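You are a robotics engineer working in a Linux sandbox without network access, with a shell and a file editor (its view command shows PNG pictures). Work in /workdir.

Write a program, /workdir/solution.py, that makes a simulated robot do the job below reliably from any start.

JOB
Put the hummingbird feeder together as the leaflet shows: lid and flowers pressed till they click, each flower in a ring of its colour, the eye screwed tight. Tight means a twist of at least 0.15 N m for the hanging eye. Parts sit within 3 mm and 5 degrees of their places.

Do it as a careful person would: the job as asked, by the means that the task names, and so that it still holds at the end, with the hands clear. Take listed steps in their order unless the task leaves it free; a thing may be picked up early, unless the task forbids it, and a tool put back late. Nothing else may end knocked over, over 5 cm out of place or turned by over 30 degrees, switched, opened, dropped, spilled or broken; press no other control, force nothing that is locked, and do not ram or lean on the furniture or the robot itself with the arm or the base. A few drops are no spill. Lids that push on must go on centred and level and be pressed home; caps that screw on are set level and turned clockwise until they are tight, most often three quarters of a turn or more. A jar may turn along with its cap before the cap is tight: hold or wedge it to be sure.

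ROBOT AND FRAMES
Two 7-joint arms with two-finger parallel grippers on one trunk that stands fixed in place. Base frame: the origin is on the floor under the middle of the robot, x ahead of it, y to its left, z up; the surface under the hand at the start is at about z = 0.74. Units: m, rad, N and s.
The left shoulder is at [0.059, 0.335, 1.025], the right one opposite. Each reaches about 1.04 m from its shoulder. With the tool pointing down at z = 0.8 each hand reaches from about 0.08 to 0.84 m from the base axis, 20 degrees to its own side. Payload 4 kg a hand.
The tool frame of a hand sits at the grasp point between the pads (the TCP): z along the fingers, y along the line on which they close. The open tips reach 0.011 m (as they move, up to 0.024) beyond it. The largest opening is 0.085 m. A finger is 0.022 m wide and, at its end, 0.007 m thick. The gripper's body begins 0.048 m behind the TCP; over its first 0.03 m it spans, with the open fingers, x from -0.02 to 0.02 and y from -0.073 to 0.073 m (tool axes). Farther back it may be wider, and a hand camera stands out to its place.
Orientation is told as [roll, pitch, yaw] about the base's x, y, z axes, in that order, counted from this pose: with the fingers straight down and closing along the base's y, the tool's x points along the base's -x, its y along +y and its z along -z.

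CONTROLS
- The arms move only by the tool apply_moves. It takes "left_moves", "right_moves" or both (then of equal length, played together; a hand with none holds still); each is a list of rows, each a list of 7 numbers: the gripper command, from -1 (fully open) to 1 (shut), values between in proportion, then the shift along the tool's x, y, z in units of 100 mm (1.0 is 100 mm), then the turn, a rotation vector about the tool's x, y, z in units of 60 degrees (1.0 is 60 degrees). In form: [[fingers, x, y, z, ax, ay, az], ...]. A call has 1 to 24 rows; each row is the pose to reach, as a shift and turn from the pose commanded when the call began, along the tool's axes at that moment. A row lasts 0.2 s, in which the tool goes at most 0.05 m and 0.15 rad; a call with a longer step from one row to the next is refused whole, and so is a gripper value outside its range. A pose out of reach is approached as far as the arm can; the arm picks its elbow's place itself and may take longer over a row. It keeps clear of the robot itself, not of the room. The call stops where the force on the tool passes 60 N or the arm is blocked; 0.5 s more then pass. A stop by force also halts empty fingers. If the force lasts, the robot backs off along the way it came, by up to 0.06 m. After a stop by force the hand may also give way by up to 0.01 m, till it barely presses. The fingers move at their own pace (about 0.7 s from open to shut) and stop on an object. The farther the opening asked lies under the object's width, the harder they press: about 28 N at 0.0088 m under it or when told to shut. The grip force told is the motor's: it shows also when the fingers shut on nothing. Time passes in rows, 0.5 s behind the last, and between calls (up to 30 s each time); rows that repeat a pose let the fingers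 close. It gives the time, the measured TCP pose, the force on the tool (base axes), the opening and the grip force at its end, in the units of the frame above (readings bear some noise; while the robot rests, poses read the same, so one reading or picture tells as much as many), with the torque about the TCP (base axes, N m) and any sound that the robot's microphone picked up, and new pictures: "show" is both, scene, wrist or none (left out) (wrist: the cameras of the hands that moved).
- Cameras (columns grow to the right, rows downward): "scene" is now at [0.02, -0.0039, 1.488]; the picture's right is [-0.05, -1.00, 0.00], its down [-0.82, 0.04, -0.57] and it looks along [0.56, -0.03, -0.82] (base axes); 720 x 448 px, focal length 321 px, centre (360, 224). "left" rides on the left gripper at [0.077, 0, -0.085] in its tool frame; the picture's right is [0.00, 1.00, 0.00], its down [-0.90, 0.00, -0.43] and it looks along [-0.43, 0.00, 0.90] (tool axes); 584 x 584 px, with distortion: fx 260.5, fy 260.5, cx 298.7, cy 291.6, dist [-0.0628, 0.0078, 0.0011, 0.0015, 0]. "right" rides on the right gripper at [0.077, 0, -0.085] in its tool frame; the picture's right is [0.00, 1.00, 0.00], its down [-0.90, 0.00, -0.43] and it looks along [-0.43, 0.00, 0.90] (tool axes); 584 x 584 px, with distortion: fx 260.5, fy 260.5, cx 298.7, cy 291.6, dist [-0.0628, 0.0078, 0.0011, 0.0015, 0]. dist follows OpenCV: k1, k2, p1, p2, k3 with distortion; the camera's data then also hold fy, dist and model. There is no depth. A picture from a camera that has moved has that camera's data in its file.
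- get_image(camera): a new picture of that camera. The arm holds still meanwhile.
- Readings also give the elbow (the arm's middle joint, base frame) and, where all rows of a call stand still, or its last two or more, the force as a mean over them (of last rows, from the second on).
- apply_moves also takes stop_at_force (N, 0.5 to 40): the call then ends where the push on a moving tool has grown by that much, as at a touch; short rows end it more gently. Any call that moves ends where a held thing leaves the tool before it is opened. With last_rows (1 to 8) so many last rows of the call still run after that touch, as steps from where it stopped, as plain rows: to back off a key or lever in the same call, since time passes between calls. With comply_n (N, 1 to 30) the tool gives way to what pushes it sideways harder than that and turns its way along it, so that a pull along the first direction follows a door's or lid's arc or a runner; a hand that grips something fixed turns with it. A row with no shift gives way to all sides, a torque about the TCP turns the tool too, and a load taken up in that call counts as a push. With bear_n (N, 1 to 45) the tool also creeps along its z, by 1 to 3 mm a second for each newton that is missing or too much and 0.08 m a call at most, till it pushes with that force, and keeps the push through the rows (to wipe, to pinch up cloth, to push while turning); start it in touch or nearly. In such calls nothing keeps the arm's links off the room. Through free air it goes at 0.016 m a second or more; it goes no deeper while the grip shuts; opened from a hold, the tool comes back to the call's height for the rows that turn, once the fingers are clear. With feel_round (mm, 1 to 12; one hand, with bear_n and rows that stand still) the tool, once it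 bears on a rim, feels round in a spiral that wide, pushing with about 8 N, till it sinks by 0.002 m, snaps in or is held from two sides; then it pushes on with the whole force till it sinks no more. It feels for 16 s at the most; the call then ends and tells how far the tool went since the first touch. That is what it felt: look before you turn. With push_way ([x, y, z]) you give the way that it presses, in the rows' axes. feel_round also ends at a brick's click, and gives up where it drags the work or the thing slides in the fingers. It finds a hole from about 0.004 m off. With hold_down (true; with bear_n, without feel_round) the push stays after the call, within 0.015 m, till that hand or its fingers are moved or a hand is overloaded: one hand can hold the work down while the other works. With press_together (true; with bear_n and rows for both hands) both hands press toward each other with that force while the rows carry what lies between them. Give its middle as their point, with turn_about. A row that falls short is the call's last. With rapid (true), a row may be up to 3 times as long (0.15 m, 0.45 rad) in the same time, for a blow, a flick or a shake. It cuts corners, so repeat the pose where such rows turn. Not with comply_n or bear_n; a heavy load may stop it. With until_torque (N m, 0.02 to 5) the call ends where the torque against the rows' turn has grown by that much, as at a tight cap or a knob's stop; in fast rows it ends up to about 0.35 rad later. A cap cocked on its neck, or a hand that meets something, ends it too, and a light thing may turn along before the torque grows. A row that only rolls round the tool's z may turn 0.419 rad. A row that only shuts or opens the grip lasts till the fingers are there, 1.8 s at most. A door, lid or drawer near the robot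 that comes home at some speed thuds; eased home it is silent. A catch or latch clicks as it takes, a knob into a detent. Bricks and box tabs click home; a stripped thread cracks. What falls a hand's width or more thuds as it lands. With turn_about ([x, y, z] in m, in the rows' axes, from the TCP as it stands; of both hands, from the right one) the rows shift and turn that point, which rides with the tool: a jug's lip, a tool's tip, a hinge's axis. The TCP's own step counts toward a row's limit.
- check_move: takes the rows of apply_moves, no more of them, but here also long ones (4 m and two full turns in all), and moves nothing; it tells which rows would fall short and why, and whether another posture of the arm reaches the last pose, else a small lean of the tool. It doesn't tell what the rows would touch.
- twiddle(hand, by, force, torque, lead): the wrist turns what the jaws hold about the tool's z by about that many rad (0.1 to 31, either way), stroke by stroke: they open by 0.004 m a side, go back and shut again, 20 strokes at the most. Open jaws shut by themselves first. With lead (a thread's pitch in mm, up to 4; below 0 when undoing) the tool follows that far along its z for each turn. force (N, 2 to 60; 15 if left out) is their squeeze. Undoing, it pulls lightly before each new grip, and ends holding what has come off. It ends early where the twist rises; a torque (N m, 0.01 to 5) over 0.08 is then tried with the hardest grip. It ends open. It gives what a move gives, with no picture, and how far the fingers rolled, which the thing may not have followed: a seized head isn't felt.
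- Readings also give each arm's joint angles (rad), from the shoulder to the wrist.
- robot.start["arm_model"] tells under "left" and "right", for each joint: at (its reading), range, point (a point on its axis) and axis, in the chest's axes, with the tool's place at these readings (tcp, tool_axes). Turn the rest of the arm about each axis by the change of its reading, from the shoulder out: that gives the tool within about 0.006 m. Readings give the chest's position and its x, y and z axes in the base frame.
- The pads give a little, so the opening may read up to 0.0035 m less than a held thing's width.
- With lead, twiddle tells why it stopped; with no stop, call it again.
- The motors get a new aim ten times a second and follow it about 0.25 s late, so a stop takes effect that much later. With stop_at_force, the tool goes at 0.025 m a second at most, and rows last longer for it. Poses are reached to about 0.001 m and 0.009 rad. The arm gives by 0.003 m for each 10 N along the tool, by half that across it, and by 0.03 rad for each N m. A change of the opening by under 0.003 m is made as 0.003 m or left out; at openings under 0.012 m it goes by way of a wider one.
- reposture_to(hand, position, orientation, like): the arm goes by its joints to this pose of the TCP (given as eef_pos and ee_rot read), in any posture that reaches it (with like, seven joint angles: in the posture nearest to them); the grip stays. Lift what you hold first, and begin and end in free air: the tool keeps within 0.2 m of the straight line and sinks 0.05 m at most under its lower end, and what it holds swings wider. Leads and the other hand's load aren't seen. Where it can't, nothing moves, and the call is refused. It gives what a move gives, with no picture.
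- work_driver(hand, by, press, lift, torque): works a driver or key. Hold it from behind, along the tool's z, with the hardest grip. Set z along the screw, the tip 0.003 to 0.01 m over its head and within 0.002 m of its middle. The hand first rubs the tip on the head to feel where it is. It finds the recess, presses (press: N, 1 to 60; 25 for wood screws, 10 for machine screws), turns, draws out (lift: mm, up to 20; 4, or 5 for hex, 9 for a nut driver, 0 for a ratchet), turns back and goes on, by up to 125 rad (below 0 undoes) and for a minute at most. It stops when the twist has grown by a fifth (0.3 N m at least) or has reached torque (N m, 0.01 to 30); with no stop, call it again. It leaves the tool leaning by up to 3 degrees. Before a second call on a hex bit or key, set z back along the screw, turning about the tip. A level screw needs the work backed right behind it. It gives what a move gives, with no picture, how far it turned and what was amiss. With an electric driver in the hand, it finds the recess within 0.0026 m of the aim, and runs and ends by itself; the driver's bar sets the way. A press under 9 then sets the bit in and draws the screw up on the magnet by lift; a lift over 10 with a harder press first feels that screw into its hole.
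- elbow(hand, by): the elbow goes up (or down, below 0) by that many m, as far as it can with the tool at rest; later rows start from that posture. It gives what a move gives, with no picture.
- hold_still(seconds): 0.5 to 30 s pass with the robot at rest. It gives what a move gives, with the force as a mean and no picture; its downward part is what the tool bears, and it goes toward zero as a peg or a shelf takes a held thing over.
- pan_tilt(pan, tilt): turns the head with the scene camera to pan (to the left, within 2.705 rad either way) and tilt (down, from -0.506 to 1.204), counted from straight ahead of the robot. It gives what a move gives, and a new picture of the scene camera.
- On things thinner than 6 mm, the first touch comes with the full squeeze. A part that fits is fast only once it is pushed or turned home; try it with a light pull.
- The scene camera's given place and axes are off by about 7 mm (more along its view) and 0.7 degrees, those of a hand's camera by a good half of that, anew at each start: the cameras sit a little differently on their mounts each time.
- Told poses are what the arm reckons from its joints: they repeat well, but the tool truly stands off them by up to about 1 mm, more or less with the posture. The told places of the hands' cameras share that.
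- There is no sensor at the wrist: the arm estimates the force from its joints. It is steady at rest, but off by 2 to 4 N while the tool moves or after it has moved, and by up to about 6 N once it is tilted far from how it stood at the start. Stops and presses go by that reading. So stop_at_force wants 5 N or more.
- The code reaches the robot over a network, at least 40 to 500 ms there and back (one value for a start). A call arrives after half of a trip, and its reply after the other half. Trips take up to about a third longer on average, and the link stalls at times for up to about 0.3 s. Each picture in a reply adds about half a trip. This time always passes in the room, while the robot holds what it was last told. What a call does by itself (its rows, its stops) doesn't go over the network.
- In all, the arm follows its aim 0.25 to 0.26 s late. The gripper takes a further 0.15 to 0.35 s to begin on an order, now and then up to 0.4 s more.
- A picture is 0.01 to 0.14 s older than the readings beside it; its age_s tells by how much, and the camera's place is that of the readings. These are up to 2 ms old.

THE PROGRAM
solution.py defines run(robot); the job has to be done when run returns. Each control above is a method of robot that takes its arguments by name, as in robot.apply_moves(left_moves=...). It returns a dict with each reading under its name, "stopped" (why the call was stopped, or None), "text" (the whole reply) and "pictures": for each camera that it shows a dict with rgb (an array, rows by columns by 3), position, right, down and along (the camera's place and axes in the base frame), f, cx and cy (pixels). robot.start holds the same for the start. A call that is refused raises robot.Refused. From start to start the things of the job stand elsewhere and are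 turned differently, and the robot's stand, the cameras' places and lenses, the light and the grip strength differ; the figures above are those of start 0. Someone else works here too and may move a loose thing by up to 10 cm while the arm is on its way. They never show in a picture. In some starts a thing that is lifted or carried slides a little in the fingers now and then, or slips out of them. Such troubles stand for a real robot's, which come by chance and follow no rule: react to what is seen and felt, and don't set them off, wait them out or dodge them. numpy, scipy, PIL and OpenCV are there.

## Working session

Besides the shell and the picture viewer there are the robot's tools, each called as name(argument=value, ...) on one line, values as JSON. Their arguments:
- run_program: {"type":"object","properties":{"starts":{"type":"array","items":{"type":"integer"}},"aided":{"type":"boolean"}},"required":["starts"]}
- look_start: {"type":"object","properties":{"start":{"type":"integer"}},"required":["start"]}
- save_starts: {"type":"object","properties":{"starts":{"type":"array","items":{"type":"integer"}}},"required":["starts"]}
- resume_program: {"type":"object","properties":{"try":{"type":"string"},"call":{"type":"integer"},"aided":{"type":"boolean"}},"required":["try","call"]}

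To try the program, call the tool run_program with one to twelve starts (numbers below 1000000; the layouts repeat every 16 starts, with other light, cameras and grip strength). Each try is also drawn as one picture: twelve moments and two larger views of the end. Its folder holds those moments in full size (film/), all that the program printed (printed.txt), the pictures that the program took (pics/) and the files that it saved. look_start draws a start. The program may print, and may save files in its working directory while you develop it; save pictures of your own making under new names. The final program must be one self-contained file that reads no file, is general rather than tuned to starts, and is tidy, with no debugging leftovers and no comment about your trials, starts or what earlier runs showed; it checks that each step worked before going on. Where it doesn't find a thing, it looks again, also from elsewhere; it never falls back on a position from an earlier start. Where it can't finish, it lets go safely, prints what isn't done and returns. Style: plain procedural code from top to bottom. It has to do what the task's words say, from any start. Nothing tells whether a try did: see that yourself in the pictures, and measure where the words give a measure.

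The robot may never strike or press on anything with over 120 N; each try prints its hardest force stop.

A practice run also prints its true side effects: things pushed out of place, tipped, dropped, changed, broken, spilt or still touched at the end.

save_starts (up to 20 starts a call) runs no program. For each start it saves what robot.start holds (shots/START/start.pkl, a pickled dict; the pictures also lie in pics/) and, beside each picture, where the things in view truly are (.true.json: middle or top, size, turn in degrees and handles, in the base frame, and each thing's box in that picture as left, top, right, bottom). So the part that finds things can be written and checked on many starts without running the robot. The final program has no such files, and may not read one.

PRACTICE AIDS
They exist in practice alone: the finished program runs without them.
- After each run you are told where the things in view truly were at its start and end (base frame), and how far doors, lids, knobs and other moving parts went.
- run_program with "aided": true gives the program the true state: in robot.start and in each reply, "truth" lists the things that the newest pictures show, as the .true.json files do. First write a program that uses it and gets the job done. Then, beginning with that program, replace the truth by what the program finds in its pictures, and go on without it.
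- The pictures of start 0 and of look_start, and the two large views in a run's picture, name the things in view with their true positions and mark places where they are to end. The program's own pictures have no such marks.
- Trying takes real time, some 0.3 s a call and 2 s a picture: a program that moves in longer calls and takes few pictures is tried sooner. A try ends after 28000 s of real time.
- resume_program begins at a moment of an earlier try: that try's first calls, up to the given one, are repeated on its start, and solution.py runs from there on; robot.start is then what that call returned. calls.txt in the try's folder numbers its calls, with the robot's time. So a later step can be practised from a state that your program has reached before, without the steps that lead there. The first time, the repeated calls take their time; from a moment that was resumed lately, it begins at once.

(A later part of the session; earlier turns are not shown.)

```bash
cd /workdir; for r in runs/03[1-8]*; do echo $r; grep -E "While|REFUSED|Error|heard': '[^s]|cpu|tight|Not done|complete" $r/printed.txt | cut -c1-220; done
```

```text
runs/031_start1
While fitting the lid: the left hand didn't get the lid.
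      REFUSED reposture_to it found no way there; nothing moved {'position': [0.31, -0.22, 1.0], 'like': [1.16, 0.91, -0.76, 0.99, 1.18, 1.75, -2.03]} [-0.607, 0.6, -0.782, 1.613, -0.239, 1.316, 1.984]
While fitting the lid: the left hand fell short.
      REFUSED reposture_to it found no way there; nothing moved {'position': [0.33, 0.09, 1.0], 'like': [-0.16, 0.58, -0.78, 1.62, -0.21, 1.41, 2.09]} [1.073, 0.974, -0.653, 0.805, 1.189, 1.641, -1.794]
      REFUSED reposture_to it found no way there; nothing moved {'position': [0.31, -0.22, 1.0], 'like': [1.16, 0.9, -0.76, 0.99, 1.18, 1.74, -2.03]} [-0.176, 0.604, -0.791, 1.613, -0.19, 1.407, 2.096]
      REFUSED reposture_to it found no way there; nothing moved {'position': [0.43, -0.23, 1.0], 'like': [1.06, 0.98, -0.71, 0.79, 1.24, 1.67, -1.79]} [-0.176, 0.604, -0.791, 1.613, -0.19, 1.407, 2.096]
    #187 401.4 repos l p [0.3198, 0.3811, 1.0501] F [1.4, 0.2, -1.2] w 0.0 17.6  stopped (left hand): the held thing left the tool {'heard': 'thud'}
While fitting the lid: the left hand was stopped: stopped (left hand): the held thing left the tool; the commanded pose is now the measured one.
Not done: lid, yellow flower, yellow flower, yellow flower, white flower, white flower, white flower, perch, spacer, moat, eye.
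cpu 9.489053026 clock 403.9 calls 189
runs/031_start2
      REFUSED reposture_to it found no way there; nothing moved {'position': [0.33, -0.2, 1.0], 'like': [1.08, 0.86, -0.79, 1.11, 1.18, 1.71, -2.06]} [-0.688, 0.634, -0.735, 1.532, -0.3, 1.115, 1.686]
    #275 572.1 apply l p [0.6639, 0.0541, 1.0003] F [-2.2, 0.2, -0.7] w 0.0 32.3  stopped in row 4 (left hand): the held thing left the tool {'heard': 'thud'}
While fitting the white flower: the white flower slipped out of the left hand.
      REFUSED reposture_to it found no way there; nothing moved {'position': [0.55, 0.1, 1.0], 'like': [-0.47, 1.06, -0.5, 1.67, -1.22, 1.35, -1.87]} [0.227, 0.791, -0.553, 0.916, 0.38, 1.518, 1.696]
      REFUSED reposture_to it found no way there; nothing moved {'position': [0.55, 0.1, 1.0], 'like': [-0.47, 1.06, -0.5, 1.67, -1.22, 1.35, -1.87]} [-2.021, 0.307, -1.955, 1.925, 0.286, 1.347, -0.367]
While fitting the white flower: the left arm finds no way there.
While fitting the white flower: too few of the lid's ports are in view.
While fitting the white flower: too few of the lid's ports are in view.
Not done: white flower, white flower, perch, spacer, moat, eye.
cpu 41.81162312 clock 1064.4 calls 490
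runs/031_start3
      REFUSED reposture_to it found no way there; nothing moved {'position': [0.51, 0.23, 1.0], 'like': [-0.73, 0.56, -0.8, 1.66, -0.33, 1.09, 1.72]} [0.431, 0.771, -0.597, 1.21, 1.133, 1.161, -1.527]
      REFUSED reposture_to it found no way there; nothing moved {'position': [0.43, 0.03, 1.0], 'like': [0.66, 0.64, -0.71, 1.5, 0.95, 1.63, -2.34]} [-0.344, 0.784, -0.623, 1.203, -0.25, 1.028, 1.339]
      REFUSED reposture_to it found no way there; nothing moved {'position': [0.48, 0.0, 1.0], 'like': [0.81, 0.69, -0.39, 1.28, 0.87, 1.55, -2.13]} [-0.344, 0.784, -0.623, 1.203, -0.25, 1.028, 1.339]
      REFUSED reposture_to it found no way there; nothing moved {'position': [0.4, 0.09, 1.0], 'like': [0.7, 0.46, -0.55, 1.73, 0.83, 1.47, -2.34]} [-0.344, 0.784, -0.623, 1.203, -0.25, 1.028, 1.339]
      REFUSED reposture_to it found no way there; nothing moved {'position': [0.55, 0.01, 1.0], 'like': [0.86, 0.74, -0.12, 1.14, 0.75, 1.46, -1.92]} [-0.344, 0.784, -0.623, 1.203, -0.25, 1.028, 1.339]
The eye was tight after 6.2 turns.
The feeder is complete.
cpu 33.272006851 clock 1249.4 calls 616
runs/031_start4
      REFUSED reposture_to it found no way there; nothing moved {'position': [0.38, -0.13, 1.0], 'like': [0.96, 0.69, -0.66, 1.37, 1.06, 1.5, -2.05]} [-0.817, 0.555, -0.855, 1.716, -0.232, 1.293, 2.004]
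      REFUSED reposture_to it found no way there; nothing moved {'position': [0.55, -0.06, 1.08], 'like': [-0.28, 0.56, -0.75, 1.34, -0.3, 1.14, -1.82]} [0.133, 0.881, -0.709, 0.789, 0.525, 1.609, 2.557]
The eye was tight after 6.1 turns.
The feeder is complete.
cpu 37.025122872 clock 1525.4 calls 662
runs/031_start5
      REFUSED reposture_to it found no way there; nothing moved {'position': [0.35, -0.17, 1.0], 'like': [1.14, 0.86, -0.55, 1.0, 0.99, 1.75, -2.13]} [-0.791, 0.586, -0.791, 1.642, -0.323, 1.031, 1.655]
While fitting the yellow flower: the right hand didn't get the yellow flower.
While fitting the yellow flower: the right hand didn't get the yellow flower.
While fitting the moat: the right hand met something beside the moat.
      REFUSED reposture_to it found no way there; nothing moved {'position': [0.55, 0.06, 1.09], 'like': [-0.28, 0.56, -0.75, 1.34, -0.3, 1.14, -1.82]} [0.442, 0.819, -0.337, 0.801, 0.244, 1.559, 1.892]
      REFUSED reposture_to it found no way there; nothing moved {'position': [0.53, 0.04, 1.0], 'like': [0.55, 0.79, -0.34, 0.85, 0.24, 1.53, 2.38]} [-0.415, 0.805, -0.675, 1.651, -0.951, 0.962, 0.562]
      REFUSED reposture_to it found no way there; nothing moved {'position': [0.53, 0.04, 1.0], 'like': [0.55, 0.79, -0.34, 0.85, 0.24, 1.53, 2.38]} [-0.415, 0.805, -0.675, 1.651, -0.951, 0.962, 0.562]
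      REFUSED reposture_to it found no way there; nothing moved {'position': [0.53, 0.04, 1.0], 'like': [0.55, 0.79, -0.34, 0.85, 0.24, 1.53, 2.38]} [-0.415, 0.805, -0.675, 1.651, -0.951, 0.962, 0.562]
      REFUSED reposture_to it found no way there; nothing moved {'position': [0.53, 0.04, 1.0], 'like': [0.55, 0.79, -0.34, 0.85, 0.24, 1.53, 2.38]} [-0.415, 0.805, -0.675, 1.651, -0.951, 0.962, 0.562]
The eye was tight after 6.1 turns.
The feeder is complete.
cpu 48.459644424 clock 1758.9 calls 764
runs/031_start6
      REFUSED reposture_to it found no way there; nothing moved {'position': [0.3, -0.02, 1.0], 'like': [0.96, 0.65, -0.7, 1.47, 0.82, 1.75, -2.55]} [-1.171, 0.572, -0.801, 1.665, -0.321, 1.065, 1.71]
      REFUSED reposture_to it found no way there; nothing moved {'position': [0.42, -0.09, 1.0], 'like': [0.95, 0.84, -0.56, 1.04, 0.95, 1.79, -2.22]} [-1.171, 0.572, -0.801, 1.665, -0.321, 1.065, 1.71]
While fitting the white flower: the white flower doesn't sit right.
    #370 779.9 repos l p [0.4028, 0.1816, 1.0011] F [0.9, -0.4, 0.2] w 0.026 23.0   {'heard': 'pop, thud, thud'}
While fitting the white flower: the white flower doesn't sit right.
While fitting the white flower: too few of the lid's ports are in view.
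      REFUSED reposture_to it found no way there; nothing moved {'position': [0.37, -0.01, 1.0], 'like': [-0.05, 0.61, -0.74, 1.55, -0.29, 1.25, 1.85]} [0.756, 0.55, -0.833, 1.714, 1.136, 1.328, -2.056]
While fitting the white flower: the white flower doesn't go into its seat.
Not done: white flower, white flower, perch, spacer, moat, eye.
cpu 37.66371105 clock 1170.7 calls 535
runs/031_start7
      REFUSED reposture_to it found no way there; nothing moved {'position': [0.33, -0.1, 1.0], 'like': [0.86, 0.7, -0.95, 1.52, 1.14, 1.64, -2.24]} [-0.386, 0.599, -0.805, 1.623, -0.211, 1.349, 2.005]
      REFUSED reposture_to it found no way there; nothing moved {'position': [0.41, 0.14, 1.0], 'like': [-0.11, 0.36, -1.36, 2.14, 1.15, 1.22, -2.1]} [-0.386, 0.599, -0.805, 1.623, -0.211, 1.349, 2.005]
      REFUSED reposture_to it found no way there; nothing moved {'position': [0.4, -0.22, 1.0], 'like': [1.04, 0.92, -0.75, 0.94, 1.22, 1.67, -1.9]} [-0.386, 0.599, -0.805, 1.623, -0.211, 1.349, 2.005]
      REFUSED reposture_to it found no way there; nothing moved {'position': [0.56, -0.16, 1.0], 'like': [-0.45, 0.64, -0.7, 1.48, -0.31, 1.07, 1.6]} [0.672, 0.677, -0.672, 1.424, 1.171, 1.169, -1.689]
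      REFUSED reposture_to it found no way there; nothing moved {'position': [0.5, -0.14, 1.0], 'like': [-0.55, 0.54, -0.83, 1.7, -0.35, 0.95, 1.59]} [0.672, 0.677, -0.672, 1.424, 1.171, 1.169, -1.689]
      REFUSED reposture_to it found no way there; nothing moved {'position': [0.62, -0.14, 1.0], 'like': [-0.3, 0.76, -0.61, 1.23, -0.29, 1.17, 1.54]} [0.672, 0.677, -0.672, 1.424, 1.171, 1.169, -1.689]
While fitting the yellow flower: the yellow flower doesn't sit right.
While fitting the yellow flower: no seat is free for the yellow flower.
While fitting the yellow flower: the right hand didn't get the yellow flower.
Not done: yellow flower, white flower, white flower, white flower, perch, spacer, moat, eye.
cpu 40.137819348 clock 1063.8 calls 481
runs/031_start8
      REFUSED reposture_to it found no way there; nothing moved {'position': [0.33, -0.18, 1.0], 'like': [0.94, 0.75, -0.9, 1.41, 1.23, 1.52, -1.99]} [-0.433, 0.613, -0.759, 1.576, -0.257, 1.276, 1.902]
      REFUSED reposture_to it found no way there; nothing moved {'position': [0.41, -0.05, 1.0], 'like': [0.58, 0.51, -0.88, 1.78, 1.18, 1.21, -1.93]} [-0.148, 0.81, -0.618, 1.15, -0.195, 0.941, 1.169]
The eye was tight after 7.7 turns.
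The feeder is complete.
cpu 35.18341905 clock 1338.9 calls 655
```

```bash
cd /workdir && cat solution.py && grep -v "match " runs/031_start1/printed.txt | cut -c1-260 | head -40
```

```text
RESUME=None
DEV_TRIES=3
exec(open('/workdir/driver.py').read())
== #0 t=0 lid
  survey [('dish', 0.47, -0.04), ('lid', 0.47, 0.23), ('perch', 0.46, -0.29), ('spacer', 0.58, -0.48), ('eye', 0.68, -0.08), ('yellow flower', 0.65, -0.18), ('spacer', 0.71, -0.13), ('moat', 0.68, -0.26), ('white flower', 0.69, 0.02), ('yellow flower', 0.64, -
  mount left [1.4 0.7 2.3] [-4.2 -1.3 -6.9]
   dish at [ 0.4702 -0.046   0.8   ] tilt 0 turn 0.0 | err [ 1.2 -1.   0. ] true tilt 0 yaw 148.0
  examine True dish at [ 0.4702 -0.046   0.8   ] tilt 0 turn 0.0 | err [ 1.2 -1.   0. ] true tilt 0 yaw 148.0
  examine True lid at [0.4674 0.2309 0.752 ] tilt 0 turn 64.8 | err [ 1.4 -0.1  0. ] true tilt 0 yaw 65.0
  pick left b-100 l38
  again lid at [0.4674 0.231  0.752 ] tilt 0 turn 64.8 | err [1.4 0.  0. ] true tilt 0 yaw 65.0
While fitting the lid: the left hand didn't get the lid.
== #77 t=163 lid
  survey [('dish', 0.47, -0.04), ('lid', 0.43, 0.2), ('perch', 0.46, -0.29), ('spacer', 0.49, -0.44), ('spacer', 0.58, -0.48), ('eye', 0.68, -0.08), ('yellow flower', 0.65, -0.18), ('spacer', 0.7, -0.13), ('moat', 0.68, -0.26), ('yellow flower', 0.56, 0.09), (
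   dish at [ 0.4701 -0.0462  0.8   ] tilt 0 turn 0.0 | err [ 1.1 -1.2  0. ] true tilt 0 yaw 148.0
  examine True dish at [ 0.4701 -0.0462  0.8   ] tilt 0 turn 0.0 | err [ 1.1 -1.2  0. ] true tilt 0 yaw 148.0
  examine True lid at [0.4295 0.1966 0.7522] tilt 0 turn 63.9 | err [ 1.5 -0.4  0.2] true tilt 0 yaw 64.0
  pick left b-116 l38
  again lid at [0.4297 0.1969 0.7522] tilt 0 turn 63.9 | err [ 1.7 -0.1  0.2] true tilt 0 yaw 64.0
  width 0.028
      REFUSED reposture_to it found no way there; nothing moved {'position': [0.31, -0.22, 1.0], 'like': [1.16, 0.91, -0.76, 0.99, 1.18, 1.75, -2.03]} [-0.607, 0.6, -0.782, 1.613, -0.239, 1.316, 1.984]
    #127 270.5 apply l p [0.4387, -0.2739, 0.9264] F [0.1, 0.0, -5.4] w 0.028 28.6   {'left hand out of reach, approached as far as the arm can': 'row 3 (row 3: the arm would meet the other arm; short by 0.006 m and 0.0 rad)'}
    #128 271.2 apply l p [0.4385, -0.2739, 0.9263] F [0.0, 0.1, -5.4] w 0.028 28.7   {'left hand out of reach, approached as far as the arm can': 'row 1 (row 1: the arm would meet the other arm; short by 0.007 m and 0.0 rad)'}
    #129 272.0 apply l p [0.4385, -0.2739, 0.9264] F [0.0, 0.1, -5.3] w 0.028 28.8   {'left hand out of reach, approached as far as the arm can': 'row 1 (row 1: the arm would meet the other arm; short by 0.007 m and 0.0 rad)'}
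While fitting the lid: the left hand fell short.
      REFUSED reposture_to it found no way there; nothing moved {'position': [0.33, 0.09, 1.0], 'like': [-0.16, 0.58, -0.78, 1.62, -0.21, 1.41, 2.09]} [1.073, 0.974, -0.653, 0.805, 1.189, 1.641, -1.794]
    #136 297.8 apply l p [0.3293, 0.0851, 0.7788] F [2.0, -0.6, -0.7] w 0.028 28.7 {'stop_at_force': 6} stopped in row 12 (left hand): FORCE 
== #139 t=302 lid
  survey [('dish', 0.47, -0.04), ('lid', 0.32, 0.08), ('perch', 0.46, -0.29), ('spacer', 0.58, -0.48), ('eye', 0.68, -0.08), ('yellow flower', 0.65, -0.18), ('spacer', 0.7, -0.14), ('moat', 0.68, -0.26), ('yellow flower', 0.56, 0.09), ('white flower', 0.69, 0.
   dish at [ 0.4704 -0.0459  0.8   ] tilt 0 turn 0.0 | err [ 1.4 -0.9  0. ] true tilt 0 yaw 148.0
  examine True dish at [ 0.4704 -0.0459  0.8   ] tilt 0 turn 0.0 | err [ 1.4 -0.9  0. ] true tilt 0 yaw 148.0
  examine True lid at [0.321  0.0789 0.752 ] tilt 0 turn 29.8 | err [ 1.  -1.1  0. ] true tilt 0 yaw 30.0
  pick left b-150 l38
  again lid at [0.3211 0.0789 0.752 ] tilt 0 turn 29.8 | err [ 1.1 -1.1  0. ] true tilt 0 yaw 30.0
  width 0.028
      REFUSED reposture_to it found no way there; nothing moved {'position': [0.31, -0.22, 1.0], 'like': [1.16, 0.9, -0.76, 0.99, 1.18, 1.74, -2.03]} [-0.176, 0.604, -0.791, 1.613, -0.19, 1.407, 2.096]
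      REFUSED reposture_to it found no way there; nothing moved {'position': [0.43, -0.23, 1.0], 'like': [1.06, 0.98, -0.71, 0.79, 1.24, 1.67, -1.79]} [-0.176, 0.604, -0.791, 1.613, -0.19, 1.407, 2.096]
    #187 401.4 repos l p [0.3198, 0.3811, 1.0501] F [1.4, 0.2, -1.2] w 0.0 17.6  stopped (left hand): the held thing left the tool {'heard': 'thud'}
While fitting the lid: the left hand was stopped: stopped (left hand): the held thing left the tool; the commanded pose is now the measured one.
Not done: lid, yellow flower, yellow flower, yellow flower, white flower, white flower, white flower, perch, spacer, moat, eye.
cpu 9.489053026 clock 403.9 calls 189
```

```bash
cd /workdir && grep -v "match " runs/031_start2/printed.txt | cut -c1-230 | sed -n '52,110p'
```

```text
  aim left b-47 l0 lid at [ 0.4908 -0.0202  0.778 ] tilt 0 turn -47.6 | err [-1.2 -1.2  0. ] true tilt 0 yaw 72.0
    #242 514.2 apply l p [0.5223, -0.0529, 0.82] F [-0.7, 0.4, 2.3] w 0.0255 39.7 {'stop_at_force': 7} stopped in row 3 (left hand): FORCE 
    #243 515.5 apply l p [0.5223, -0.0529, 0.82] F [-0.7, 0.4, 2.3] w 0.0255 40.1 {'stop_at_force': 7} stopped in row 3 (left hand): FORCE 
    #244 519.3 apply l p [0.5235, -0.053, 0.809] F [-1.7, -0.1, 1.8] w 0.0255 39.4 {'bear_n': 8, 'feel_round': 4} stopped in row 4 (left hand): it sank and bears again, or is held from two sides {'the left tool went since the firs
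    #245 520.6 apply l p [0.5236, -0.0532, 0.809] F [-1.9, 0.1, 2.0] w 0.0255 40.2 {'stop_at_force': 7} stopped in row 3 (left hand): FORCE 
  thread above 6.0
    #246 522.3 apply l p [0.5237, -0.0534, 0.8077] F [-2.8, 0.4, 1.2] w 0.0255 39.3 {'stop_at_force': 18} stopped in row 5 (left hand): FORCE {'heard': 'snap'}
    #247 524.0 apply l p [0.5238, -0.0534, 0.8077] F [-1.7, -0.1, -0.2] w 0.0255 39.7 {'stop_at_force': 18} stopped in row 4 (left hand): FORCE 
     round 2 yellow flower at [ 0.5242 -0.0554  0.7775] tilt 0 turn -47.2 | err [-0.8 -1.4  0.5] true tilt 0 yaw 99.0
The yellow flower is in place.
== #256 t=539 white flower
  examine True white flower at [0.6695 0.0545 0.7525] tilt 0 turn 0.0 | err [-0.5 -1.5  0.5] true tilt 0 yaw 147.0
  pick left b0 l20
  again white flower at [0.6693 0.0542 0.7525] tilt 0 turn 0.0 | err [-0.7 -1.8  0.5] true tilt 0 yaw 147.0
    #275 572.1 apply l p [0.6639, 0.0541, 1.0003] F [-2.2, 0.2, -0.7] w 0.0 32.3  stopped in row 4 (left hand): the held thing left the tool {'heard': 'thud'}
While fitting the white flower: the white flower slipped out of the left hand.
== #275 t=572 white flower
  survey [('perch', 0.37, -0.27), ('spacer', 0.49, -0.44), ('spacer', 0.58, -0.48), ('eye', 0.76, -0.28), ('spacer', 0.64, -0.12), ('moat', 0.64, -0.22), ('white flower', 0.59, 0.1), ('white flower', 0.6, 0.07), ('white flower', 0
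  examine False white flower at [0.5964 0.0721 0.7525] tilt 0 turn 0.0 | err [ 0.4 -0.9  0.5] true tilt 180 yaw 5.0
  examine True white flower at [0.5874 0.1021 0.7525] tilt 0 turn 0.0 | err [-0.6 -0.9  0.5] true tilt 0 yaw -91.0
  pick left b-75 l20
  again white flower at [0.5867 0.1026 0.7525] tilt 0 turn 0.0 | err [-1.3 -0.4  0.5] true tilt 0 yaw -91.0
  width 0.0255
  held white flower at [0.4326 0.039  0.8913] tilt 0 turn 43.1 | err [-0.4 -1.   0.3] true tilt 0 yaw -48.0 moved [-0.6 -0.9 -0. ]
  held white flower at [0.4344 0.0153 0.8917] tilt 0 turn 42.6 | err [-0.6 -0.7 -0.3] true tilt 0 yaw -48.0 moved [-0.1  0.1 -0. ]
  aim left b-32 l20 lid at [ 0.4902 -0.0185  0.778 ] tilt 0 turn -47.2 | err [-0.8 -0.5  0. ] true tilt 0 yaw 73.0
    #334 694.8 apply l p [0.4527, 0.0216, 0.8062] F [-1.5, -0.2, 2.1] w 0.0255 39.8 {'stop_at_force': 7} stopped in row 6 (left hand): FORCE 
  thread above 1.3
    #335 696.4 apply l p [0.4528, 0.0223, 0.8049] F [-2.3, 0.3, 2.4] w 0.0255 39.9 {'stop_at_force': 18} stopped in row 4 (left hand): FORCE {'heard': 'snap'}
    #336 697.8 apply l p [0.453, 0.0228, 0.8049] F [-3.4, 0.6, 2.6] w 0.0255 39.5 {'stop_at_force': 18} stopped in row 4 (left hand): FORCE 
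     round 2 white flower at [0.4567 0.0186 0.777 ] tilt 0 turn 42.7 | err [-0.3 -1.4  0. ] true tilt 0 yaw -48.0
The white flower is in place.
== #345 t=715 white flower
  examine True white flower at [0.5955 0.0713 0.7558] tilt 180 turn 0.0 | err [-0.5 -1.7  3.8] true tilt 180 yaw 5.0
  pick left b-135 l0
  again white flower at [0.5953 0.0714 0.7558] tilt 180 turn 0.0 | err [-0.7 -1.6  3.8] true tilt 180 yaw 5.0
  width 0.0088
      REFUSED reposture_to it found no way there; nothing moved {'position': [0.55, 0.1, 1.0], 'like': [-0.47, 1.06, -0.5, 1.67, -1.22, 1.35, -1.87]} [0.227, 0.791, -0.553, 0.916, 0.38, 1.518, 1.696]
      REFUSED reposture_to it found no way there; nothing moved {'position': [0.55, 0.1, 1.0], 'like': [-0.47, 1.06, -0.5, 1.67, -1.22, 1.35, -1.87]} [-2.021, 0.307, -1.955, 1.925, 0.286, 1.347, -0.367]
While fitting the white flower: the left arm finds no way there.
    #370 783.5 apply l p [0.3194, 0.0007, 0.7848] F [-1.9, 0.3, 1.5] w 0.0088 39.7 {'stop_at_force': 6} stopped in row 11 (left hand): FORCE 
    #371 784.7 apply l p [0.3199, 0.0008, 0.7848] F [-1.5, -0.2, 1.4] w 0.0088 39.6 {'stop_at_force': 6} stopped in row 2 (left hand): FORCE 
== #374 t=790 white flower
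  survey [('perch', 0.37, -0.26), ('spacer', 0.49, -0.44), ('eye', 0.76, -0.28), ('spacer', 0.64, -0.11), ('moat', 0.64, -0.22), ('white flower', 0.7, 0.38), ('white flower', 0.46, 0.01), ('spacer', 0.69, 0.37)]
  examine True white flower at [0.4569 0.0188 0.7776] tilt 0 turn 0.0 | err [-0.1 -1.2  0.6] true tilt 0 yaw -48.0
  pick right b0 l20
  again white flower at [0.4575 0.02   0.7776] tilt 0 turn 0.0 | err [ 0.5 -0.   0.6] true tilt 0 yaw -48.0
  width 0.026
  held white flower at [ 0.4856 -0.0602  0.8916] tilt 0 turn 87.3 | err [-0.4 -0.2  0.6] true tilt 3 yaw 39.0 moved [-0.9 -0.1  0. ]
While fitting the white flower: too few of the lid's ports are in view.
    #426 914.0 apply r p [0.3656, -0.0819, 0.8087] F [0.6, -0.2, 1.2] w 0.026 40.0 {'stop_at_force': 6} stopped in row 7 (right hand): FORCE 
    #427 915.2 apply r p [0.3655, -0.0824, 0.8084] F [0.6, -0.9, 2.6] w 0.026 40.0 {'stop_at_force': 6} stopped in row 2 (right hand): FORCE 
== #430 t=920 white flower
  survey [('perch', 0.37, -0.27), ('white flower', 0.38, 0.02), ('white flower', 0.35, -0.07), ('eye', 0.76, -0.28), ('spacer', 0.64, -0.11), ('moat', 0.64, -0.22), ('spacer', 0.7, 0.37), ('white flower', 0.7, 0.38)]
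  examine False white flower at [0.3843 0.0241 0.7525] tilt 0 turn 0.0 | err [72.3 17.1  0.5] true tilt 180 yaw -177.0
  examine True white flower at [ 0.3596 -0.0791  0.7796] tilt 0 turn 0.0 | err [ 1.6 -1.1  0.6] true tilt 16 yaw 99.0
  pick right b45 l0
  again white flower at [ 0.3597 -0.0792  0.7796] tilt 0 turn 0.0 | err [ 1.7 -1.2  0.6] true tilt 16 yaw 99.0
  width 0.0268
```

```bash
cd /workdir; ls; wc -l src/*.py; cat src/10_head.py src/20_geometry.py src/25_shapes.py
```

```text
cam.py
dev.py
driver.py
ed.py
lib.py
pics
res.sh
runs
sheet.py
shots
solution.py
src
start0
t_col.py
t_col2.py
t_crop.py
t_gaps.py
t_hold.py
t_maps.py
t_match.py
t_plan.py
t_ports.py
t_ref.py
t_shape.py
t_spot.py
   77 src/10_head.py
   60 src/20_geometry.py
   92 src/25_shapes.py
  190 src/30_arms.py
  171 src/40_pictures.py
  190 src/45_measuring.py
  187 src/50_finding.py
  144 src/60_planning.py
  192 src/70_handling.py
  168 src/80_steps.py
 1471 total
"""Puts the hummingbird feeder together as its leaflet shows.

Order: lid, yellow flowers, white flowers, perch ring, spacer tube, ant moat, hanging eye.
Poses are 4x4 matrices in the base frame. A part's own frame has its origin in the middle
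of its foot and its z along the axis that stands upright in the finished feeder.
"""
from itertools import product
from types import SimpleNamespace

import cv2
import numpy as np
from numpy.linalg import inv, norm
from scipy.optimize import least_squares, minimize
from scipy.spatial.transform import Rotation

HANDS = ("left", "right")
SIDE = {"left": 1.0, "right": -1.0}
OTHER = {"left": "right", "right": "left"}
UP = np.array([0.0, 0.0, 1.0])
TOOL_DOWN = np.diag([-1.0, 1.0, -1.0])
THIRD, SIXTH = 2 * np.pi / 3, np.pi / 3
ALL_ROUND = np.radians(np.arange(0, 360, 15))

# The robot.
UPPER_ARM, FOREARM, WRIST_TO_TCP = 0.4208, 0.3143, 0.3095
JOINT_LIMITS = np.array([3.05, 2.19, 3.05, 2.53, 3.05, 2.04, 3.05])
REACH = 0.715
FULL_OPENING = 0.085
GAPE, RELEASE = 0.018, 0.011  # how much wider than a part the fingers open to take it, and to let it go
CAMERA_IN_TOOL = np.array([0.077, 0.0, -0.085])
FULL_LEAN = 0.68  # at this lean the hand's camera looks straight down on what the fingers hold
TRAVEL_Z = 1.0
LOOKING_Z = 1.025  # the camera's height for a close look, with the hand clear of everything

# The feeder.
TABLE = 0.74
ROD_TOP = TABLE + 0.12
PORT_CIRCLE = 0.05
THREAD_PITCH = 0.00115
TIGHT = 0.45
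# Round edges that can be measured from above: their height on the part, and the radii between which they lie.
RING, DOT, DISH_RIM = (0.011, 0.0085, 0.012), (0.0215, 0.0005, 0.0035), (0.032, 0.069, 0.075)
# The large parts as seen from above: their tone, its height, and the radii between which it lies.
LARGE = {"dish": ("white", 0.028, 0.03, 0.072), "lid": ("red", 0.011, 0.03, 0.075),
         "perch": ("dark", 0.004, 0.092, 0.099)}

# For each part: its tone and a round edge on top; the width that the fingers take, the height of their lowest
# corner and the ways they may face; the height of its seat over the table and how far above that it meets the rod
# or its hole; the force that clicks it home; and the tilts at which it can rest. A part that rests at a tilt with
# a grip given, as (height on its axis, width), is picked up there and passed to the other hand.
FLOWER = dict(mark=DOT, width=0.025, corner=0.0145, bearings=ALL_ROUND, seat=0.0245, entry=0.012, click=18,
              rests={0: None, 53: None, 90: (-0.0025, 0.008), 180: (0.0025, 0.008)})
PARTS = {kind: SimpleNamespace(**facts) for kind, facts in {
    "lid": dict(mark=(0.024, 0.0035, 0.0155), width=0.028, corner=0.013, bearings=ALL_ROUND,
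                seat=0.026, entry=0.094, click=20),
    "yellow flower": dict(FLOWER, tone="yellow"),
    "white flower": dict(FLOWER, tone="white"),
    "perch": dict(mark=(0.014, 0.014, 0.0205), width=0.038, corner=0.002, bearings=SIXTH + THIRD * np.arange(3),
                  seat=0.0365, entry=0.0135, click=0),
    "spacer": dict(tone="black", mark=(0.035, 0.0035, 0.0105), width=0.018, corner=0.016, bearings=ALL_ROUND,
                   seat=0.05, entry=0.07, click=0, rests={0: None, 90: (0.0, 0.018)}),
    "moat": dict(tone="red", mark=(0.024, 0.025, 0.0295), width=0.056, corner=0.008, bearings=ALL_ROUND,
                 seat=0.085, entry=0.035, click=0, rests={0: None, 90: (-0.005, 0.056)}),
    "eye": dict(tone="yellow", mark=None, width=0.006, corner=0.024, bearings=np.array([0, np.pi]),
                seat=0.116, entry=0.004, click=0, rests={0: None, 108: (0.006, 0.026)}),
}.items()}
STEPS = ["lid"] + 3 * ["yellow flower"] + 3 * ["white flower"] + ["perch", "spacer", "moat", "eye"]
TRIES = 6
FLOWERS = ("yellow flower", "white flower")

bot = SimpleNamespace()


class Trouble(Exception):
    """A step went wrong in a way that another attempt may put right."""


# ---------------------------------------------------------------- geometry

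def frame(position=(0, 0, 0), rotvec=(0, 0, 0)):
    pose = np.eye(4)
    pose[:3, :3] = Rotation.from_rotvec(rotvec).as_matrix()
    pose[:3, 3] = position
    return pose


def shifted(pose, shift):
    return frame(shift) @ pose


def nudged(pose, change):
    """The pose after a shift and a turn about its own origin, both given along the base's axes."""
    return frame(pose[:3, 3] + change[:3], change[3:]) @ shifted(pose, -pose[:3, 3])


def apply(pose, points):
    return np.asarray(points) @ pose[:3, :3].T + pose[:3, 3]


def rotvec_of(pose):
    return Rotation.from_matrix(pose[:3, :3]).as_rotvec()


def heading(angle):
    return np.stack([np.cos(angle), np.sin(angle), np.zeros_like(angle)], axis=-1)


def bearing_of(vector):
    return np.arctan2(vector[1], vector[0])


def tilt_of(pose):
    return np.arccos(np.clip(pose[2, 2], -1, 1))


def apart(a, b):
    """The level distance between two poses."""
    return norm(a[:2, 3] - b[:2, 3])


def wrapped(angle, period=2 * np.pi):
    return (angle + period / 2) % period - period / 2


def tool_pose(position, bearing, lean):
    """Fingers down, the camera's side toward the bearing, the wrist leaning away from that side."""
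    return frame(position, bearing * UP) @ frame(rotvec=(0, -lean, 0)) @ frame(rotvec=(np.pi, 0, 0))


def camera_over(point, height, pose, back=0.0, left=0.0):
    """The pose with the same orientation that has the hand's camera at that height over the point,
    or drawn back from there toward the wrist, or to the left."""
    ahead = heading(bearing_of(pose[:3, 0]))
    camera = np.append(point[:2], height) - back * ahead + left * np.cross(UP, ahead)
    return shifted(pose, camera - apply(pose, CAMERA_IN_TOOL))


# ---------------------------------------------------------------- shapes

def turned(*profile):
    """Points on a convex solid of revolution, from (radius, height) pairs in mm."""
    rings = [radius * heading(np.linspace(0, 2 * np.pi, 10 + int(radius), endpoint=False)) + height * UP
             for radius, height in profile]
    return np.vstack(rings) / 1000


def wire(path, radius):
    """Convex pieces of a wire that runs through the points of the path, all in mm."""
    ball = np.vstack([turned((radius, 0), (0.7 * radius, 0.7 * radius), (0.7 * radius, -0.7 * radius)),
                      np.outer([radius, -radius], UP) / 1000])[::2]
    return [np.vstack([ball + a / 1000, ball + b / 1000]) for a, b in zip(path, path[1:])]


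def spokes_and_rim():
    rim = wire(96 * heading(np.linspace(0, 2 * np.pi, 37)) + 2.5 * UP, 2.5)
    spokes = [wire(np.outer(np.linspace(21, 96, 16), heading(k * THIRD)) + 2.5 * UP, 2.5) for k in range(3)]
    return rim + sum(spokes, [])


# Each part as a list of convex pieces.
FLOWER_SHAPE = [turned((10, 12.5), (13.7, 19), (13.7, 25)), turned((2.5, 0), (4, 3), (4, 12))]
SHAPES = {
    "dish": [turned((64, 0), (72, 32)), turned(*[(3.5, height) for height in range(30, 121, 6)])],
    "lid": [turned((14, 11), (14, 24)), turned((76, 0), (76, 11))],
    "yellow flower": FLOWER_SHAPE,
    "white flower": FLOWER_SHAPE,
    "perch": [turned((19, 0), (19, 14))] + spokes_and_rim(),
    "spacer": [turned((9, 0), (9, 12), (9, 24), (9, 35))],
    "moat": [turned((28, 0), (28, 12), (28, 24))],
    "eye": [turned((13, 0), (13, 16))] + wire(13.3 * heading(np.linspace(0, 2 * np.pi, 13))[:, [0, 2, 1]] + 31 * UP, 2.8),
}


def points_of(kind, pose):
    return apply(pose, np.vstack(SHAPES[kind]))


def middle_of(kind, pose):
    points = points_of(kind, pose)
    return (points.min(axis=0) + points.max(axis=0)) / 2


def resting(kind, place, tilt=0.0, turn=0.0):
    """The pose of a part that rests at that tilt, with its middle over the place and its lowest point on it."""
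    pose = frame(rotvec=turn * UP) @ frame(rotvec=(tilt, 0, 0))
    return shifted(pose, place - np.append(middle_of(kind, pose)[:2], points_of(kind, pose)[:, 2].min()))


def ports_of(lid, height):
    """The middles of the lid's six ports; the even ones have the yellow rings."""
    return apply(lid, PORT_CIRCLE * heading(SIXTH * np.arange(6)) + height * UP)


def finger_reach(opening):
    """How far the finger tips lie beyond the TCP."""
    return np.sqrt(0.05715 ** 2 - (opening / 2 - 0.0049) ** 2) - 0.0325


def hand_boxes(opening):
    """The hand as boxes in the tool frame, each as its lowest and its highest corner."""
    pad, tip = opening / 2, finger_reach(opening)
    finger = np.array([[[-0.011, pad, tip - 0.015], [0.011, pad + 0.009, tip]],
                       [[-0.011, pad, tip - 0.037], [0.011, pad + 0.014, tip - 0.015]],
                       [[-0.02, pad - 0.004, -0.048], [0.02, pad + 0.04, tip - 0.036]]])
    body = np.array([[[-0.02, -0.073, -0.1], [0.02, 0.073, -0.048]],
                     [[-0.058, -0.02, -0.118], [-0.02, 0.02, -0.082]],
                     [[0.03, -0.014, -0.118], [0.096, 0.014, -0.085]],
                     [[0.03, -0.046, -0.17], [0.075, 0.046, -0.135]],
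                     [[-0.042, -0.042, -0.36], [0.042, 0.042, -0.1]]])
    return np.sort(np.concatenate([finger, finger * [1, -1, 1], body]), axis=1)


def box_points(boxes, count):
    shares = np.stack(np.meshgrid(*[np.linspace(0, 1, count)] * 3), axis=-1).reshape(-1, 3)
    return boxes[:, :1] + shares * (boxes[:, 1:] - boxes[:, :1])


def hand_points(pose, opening):
    return apply(pose, box_points(hand_boxes(opening), 4).reshape(-1, 3))


def clearance(pose, opening, obstacles):
    """The least distance between the hand and the obstacles' points."""
    near = apply(inv(pose), obstacles[norm(obstacles - apply(pose, [0, 0, -0.06]), axis=1) < 0.16])
    boxes = hand_boxes(opening)
    beyond = np.maximum(np.maximum(boxes[:, :1] - near, near - boxes[:, 1:]), 0)
    return np.sqrt(np.sum(beyond ** 2, axis=2).min(initial=1.0))
```

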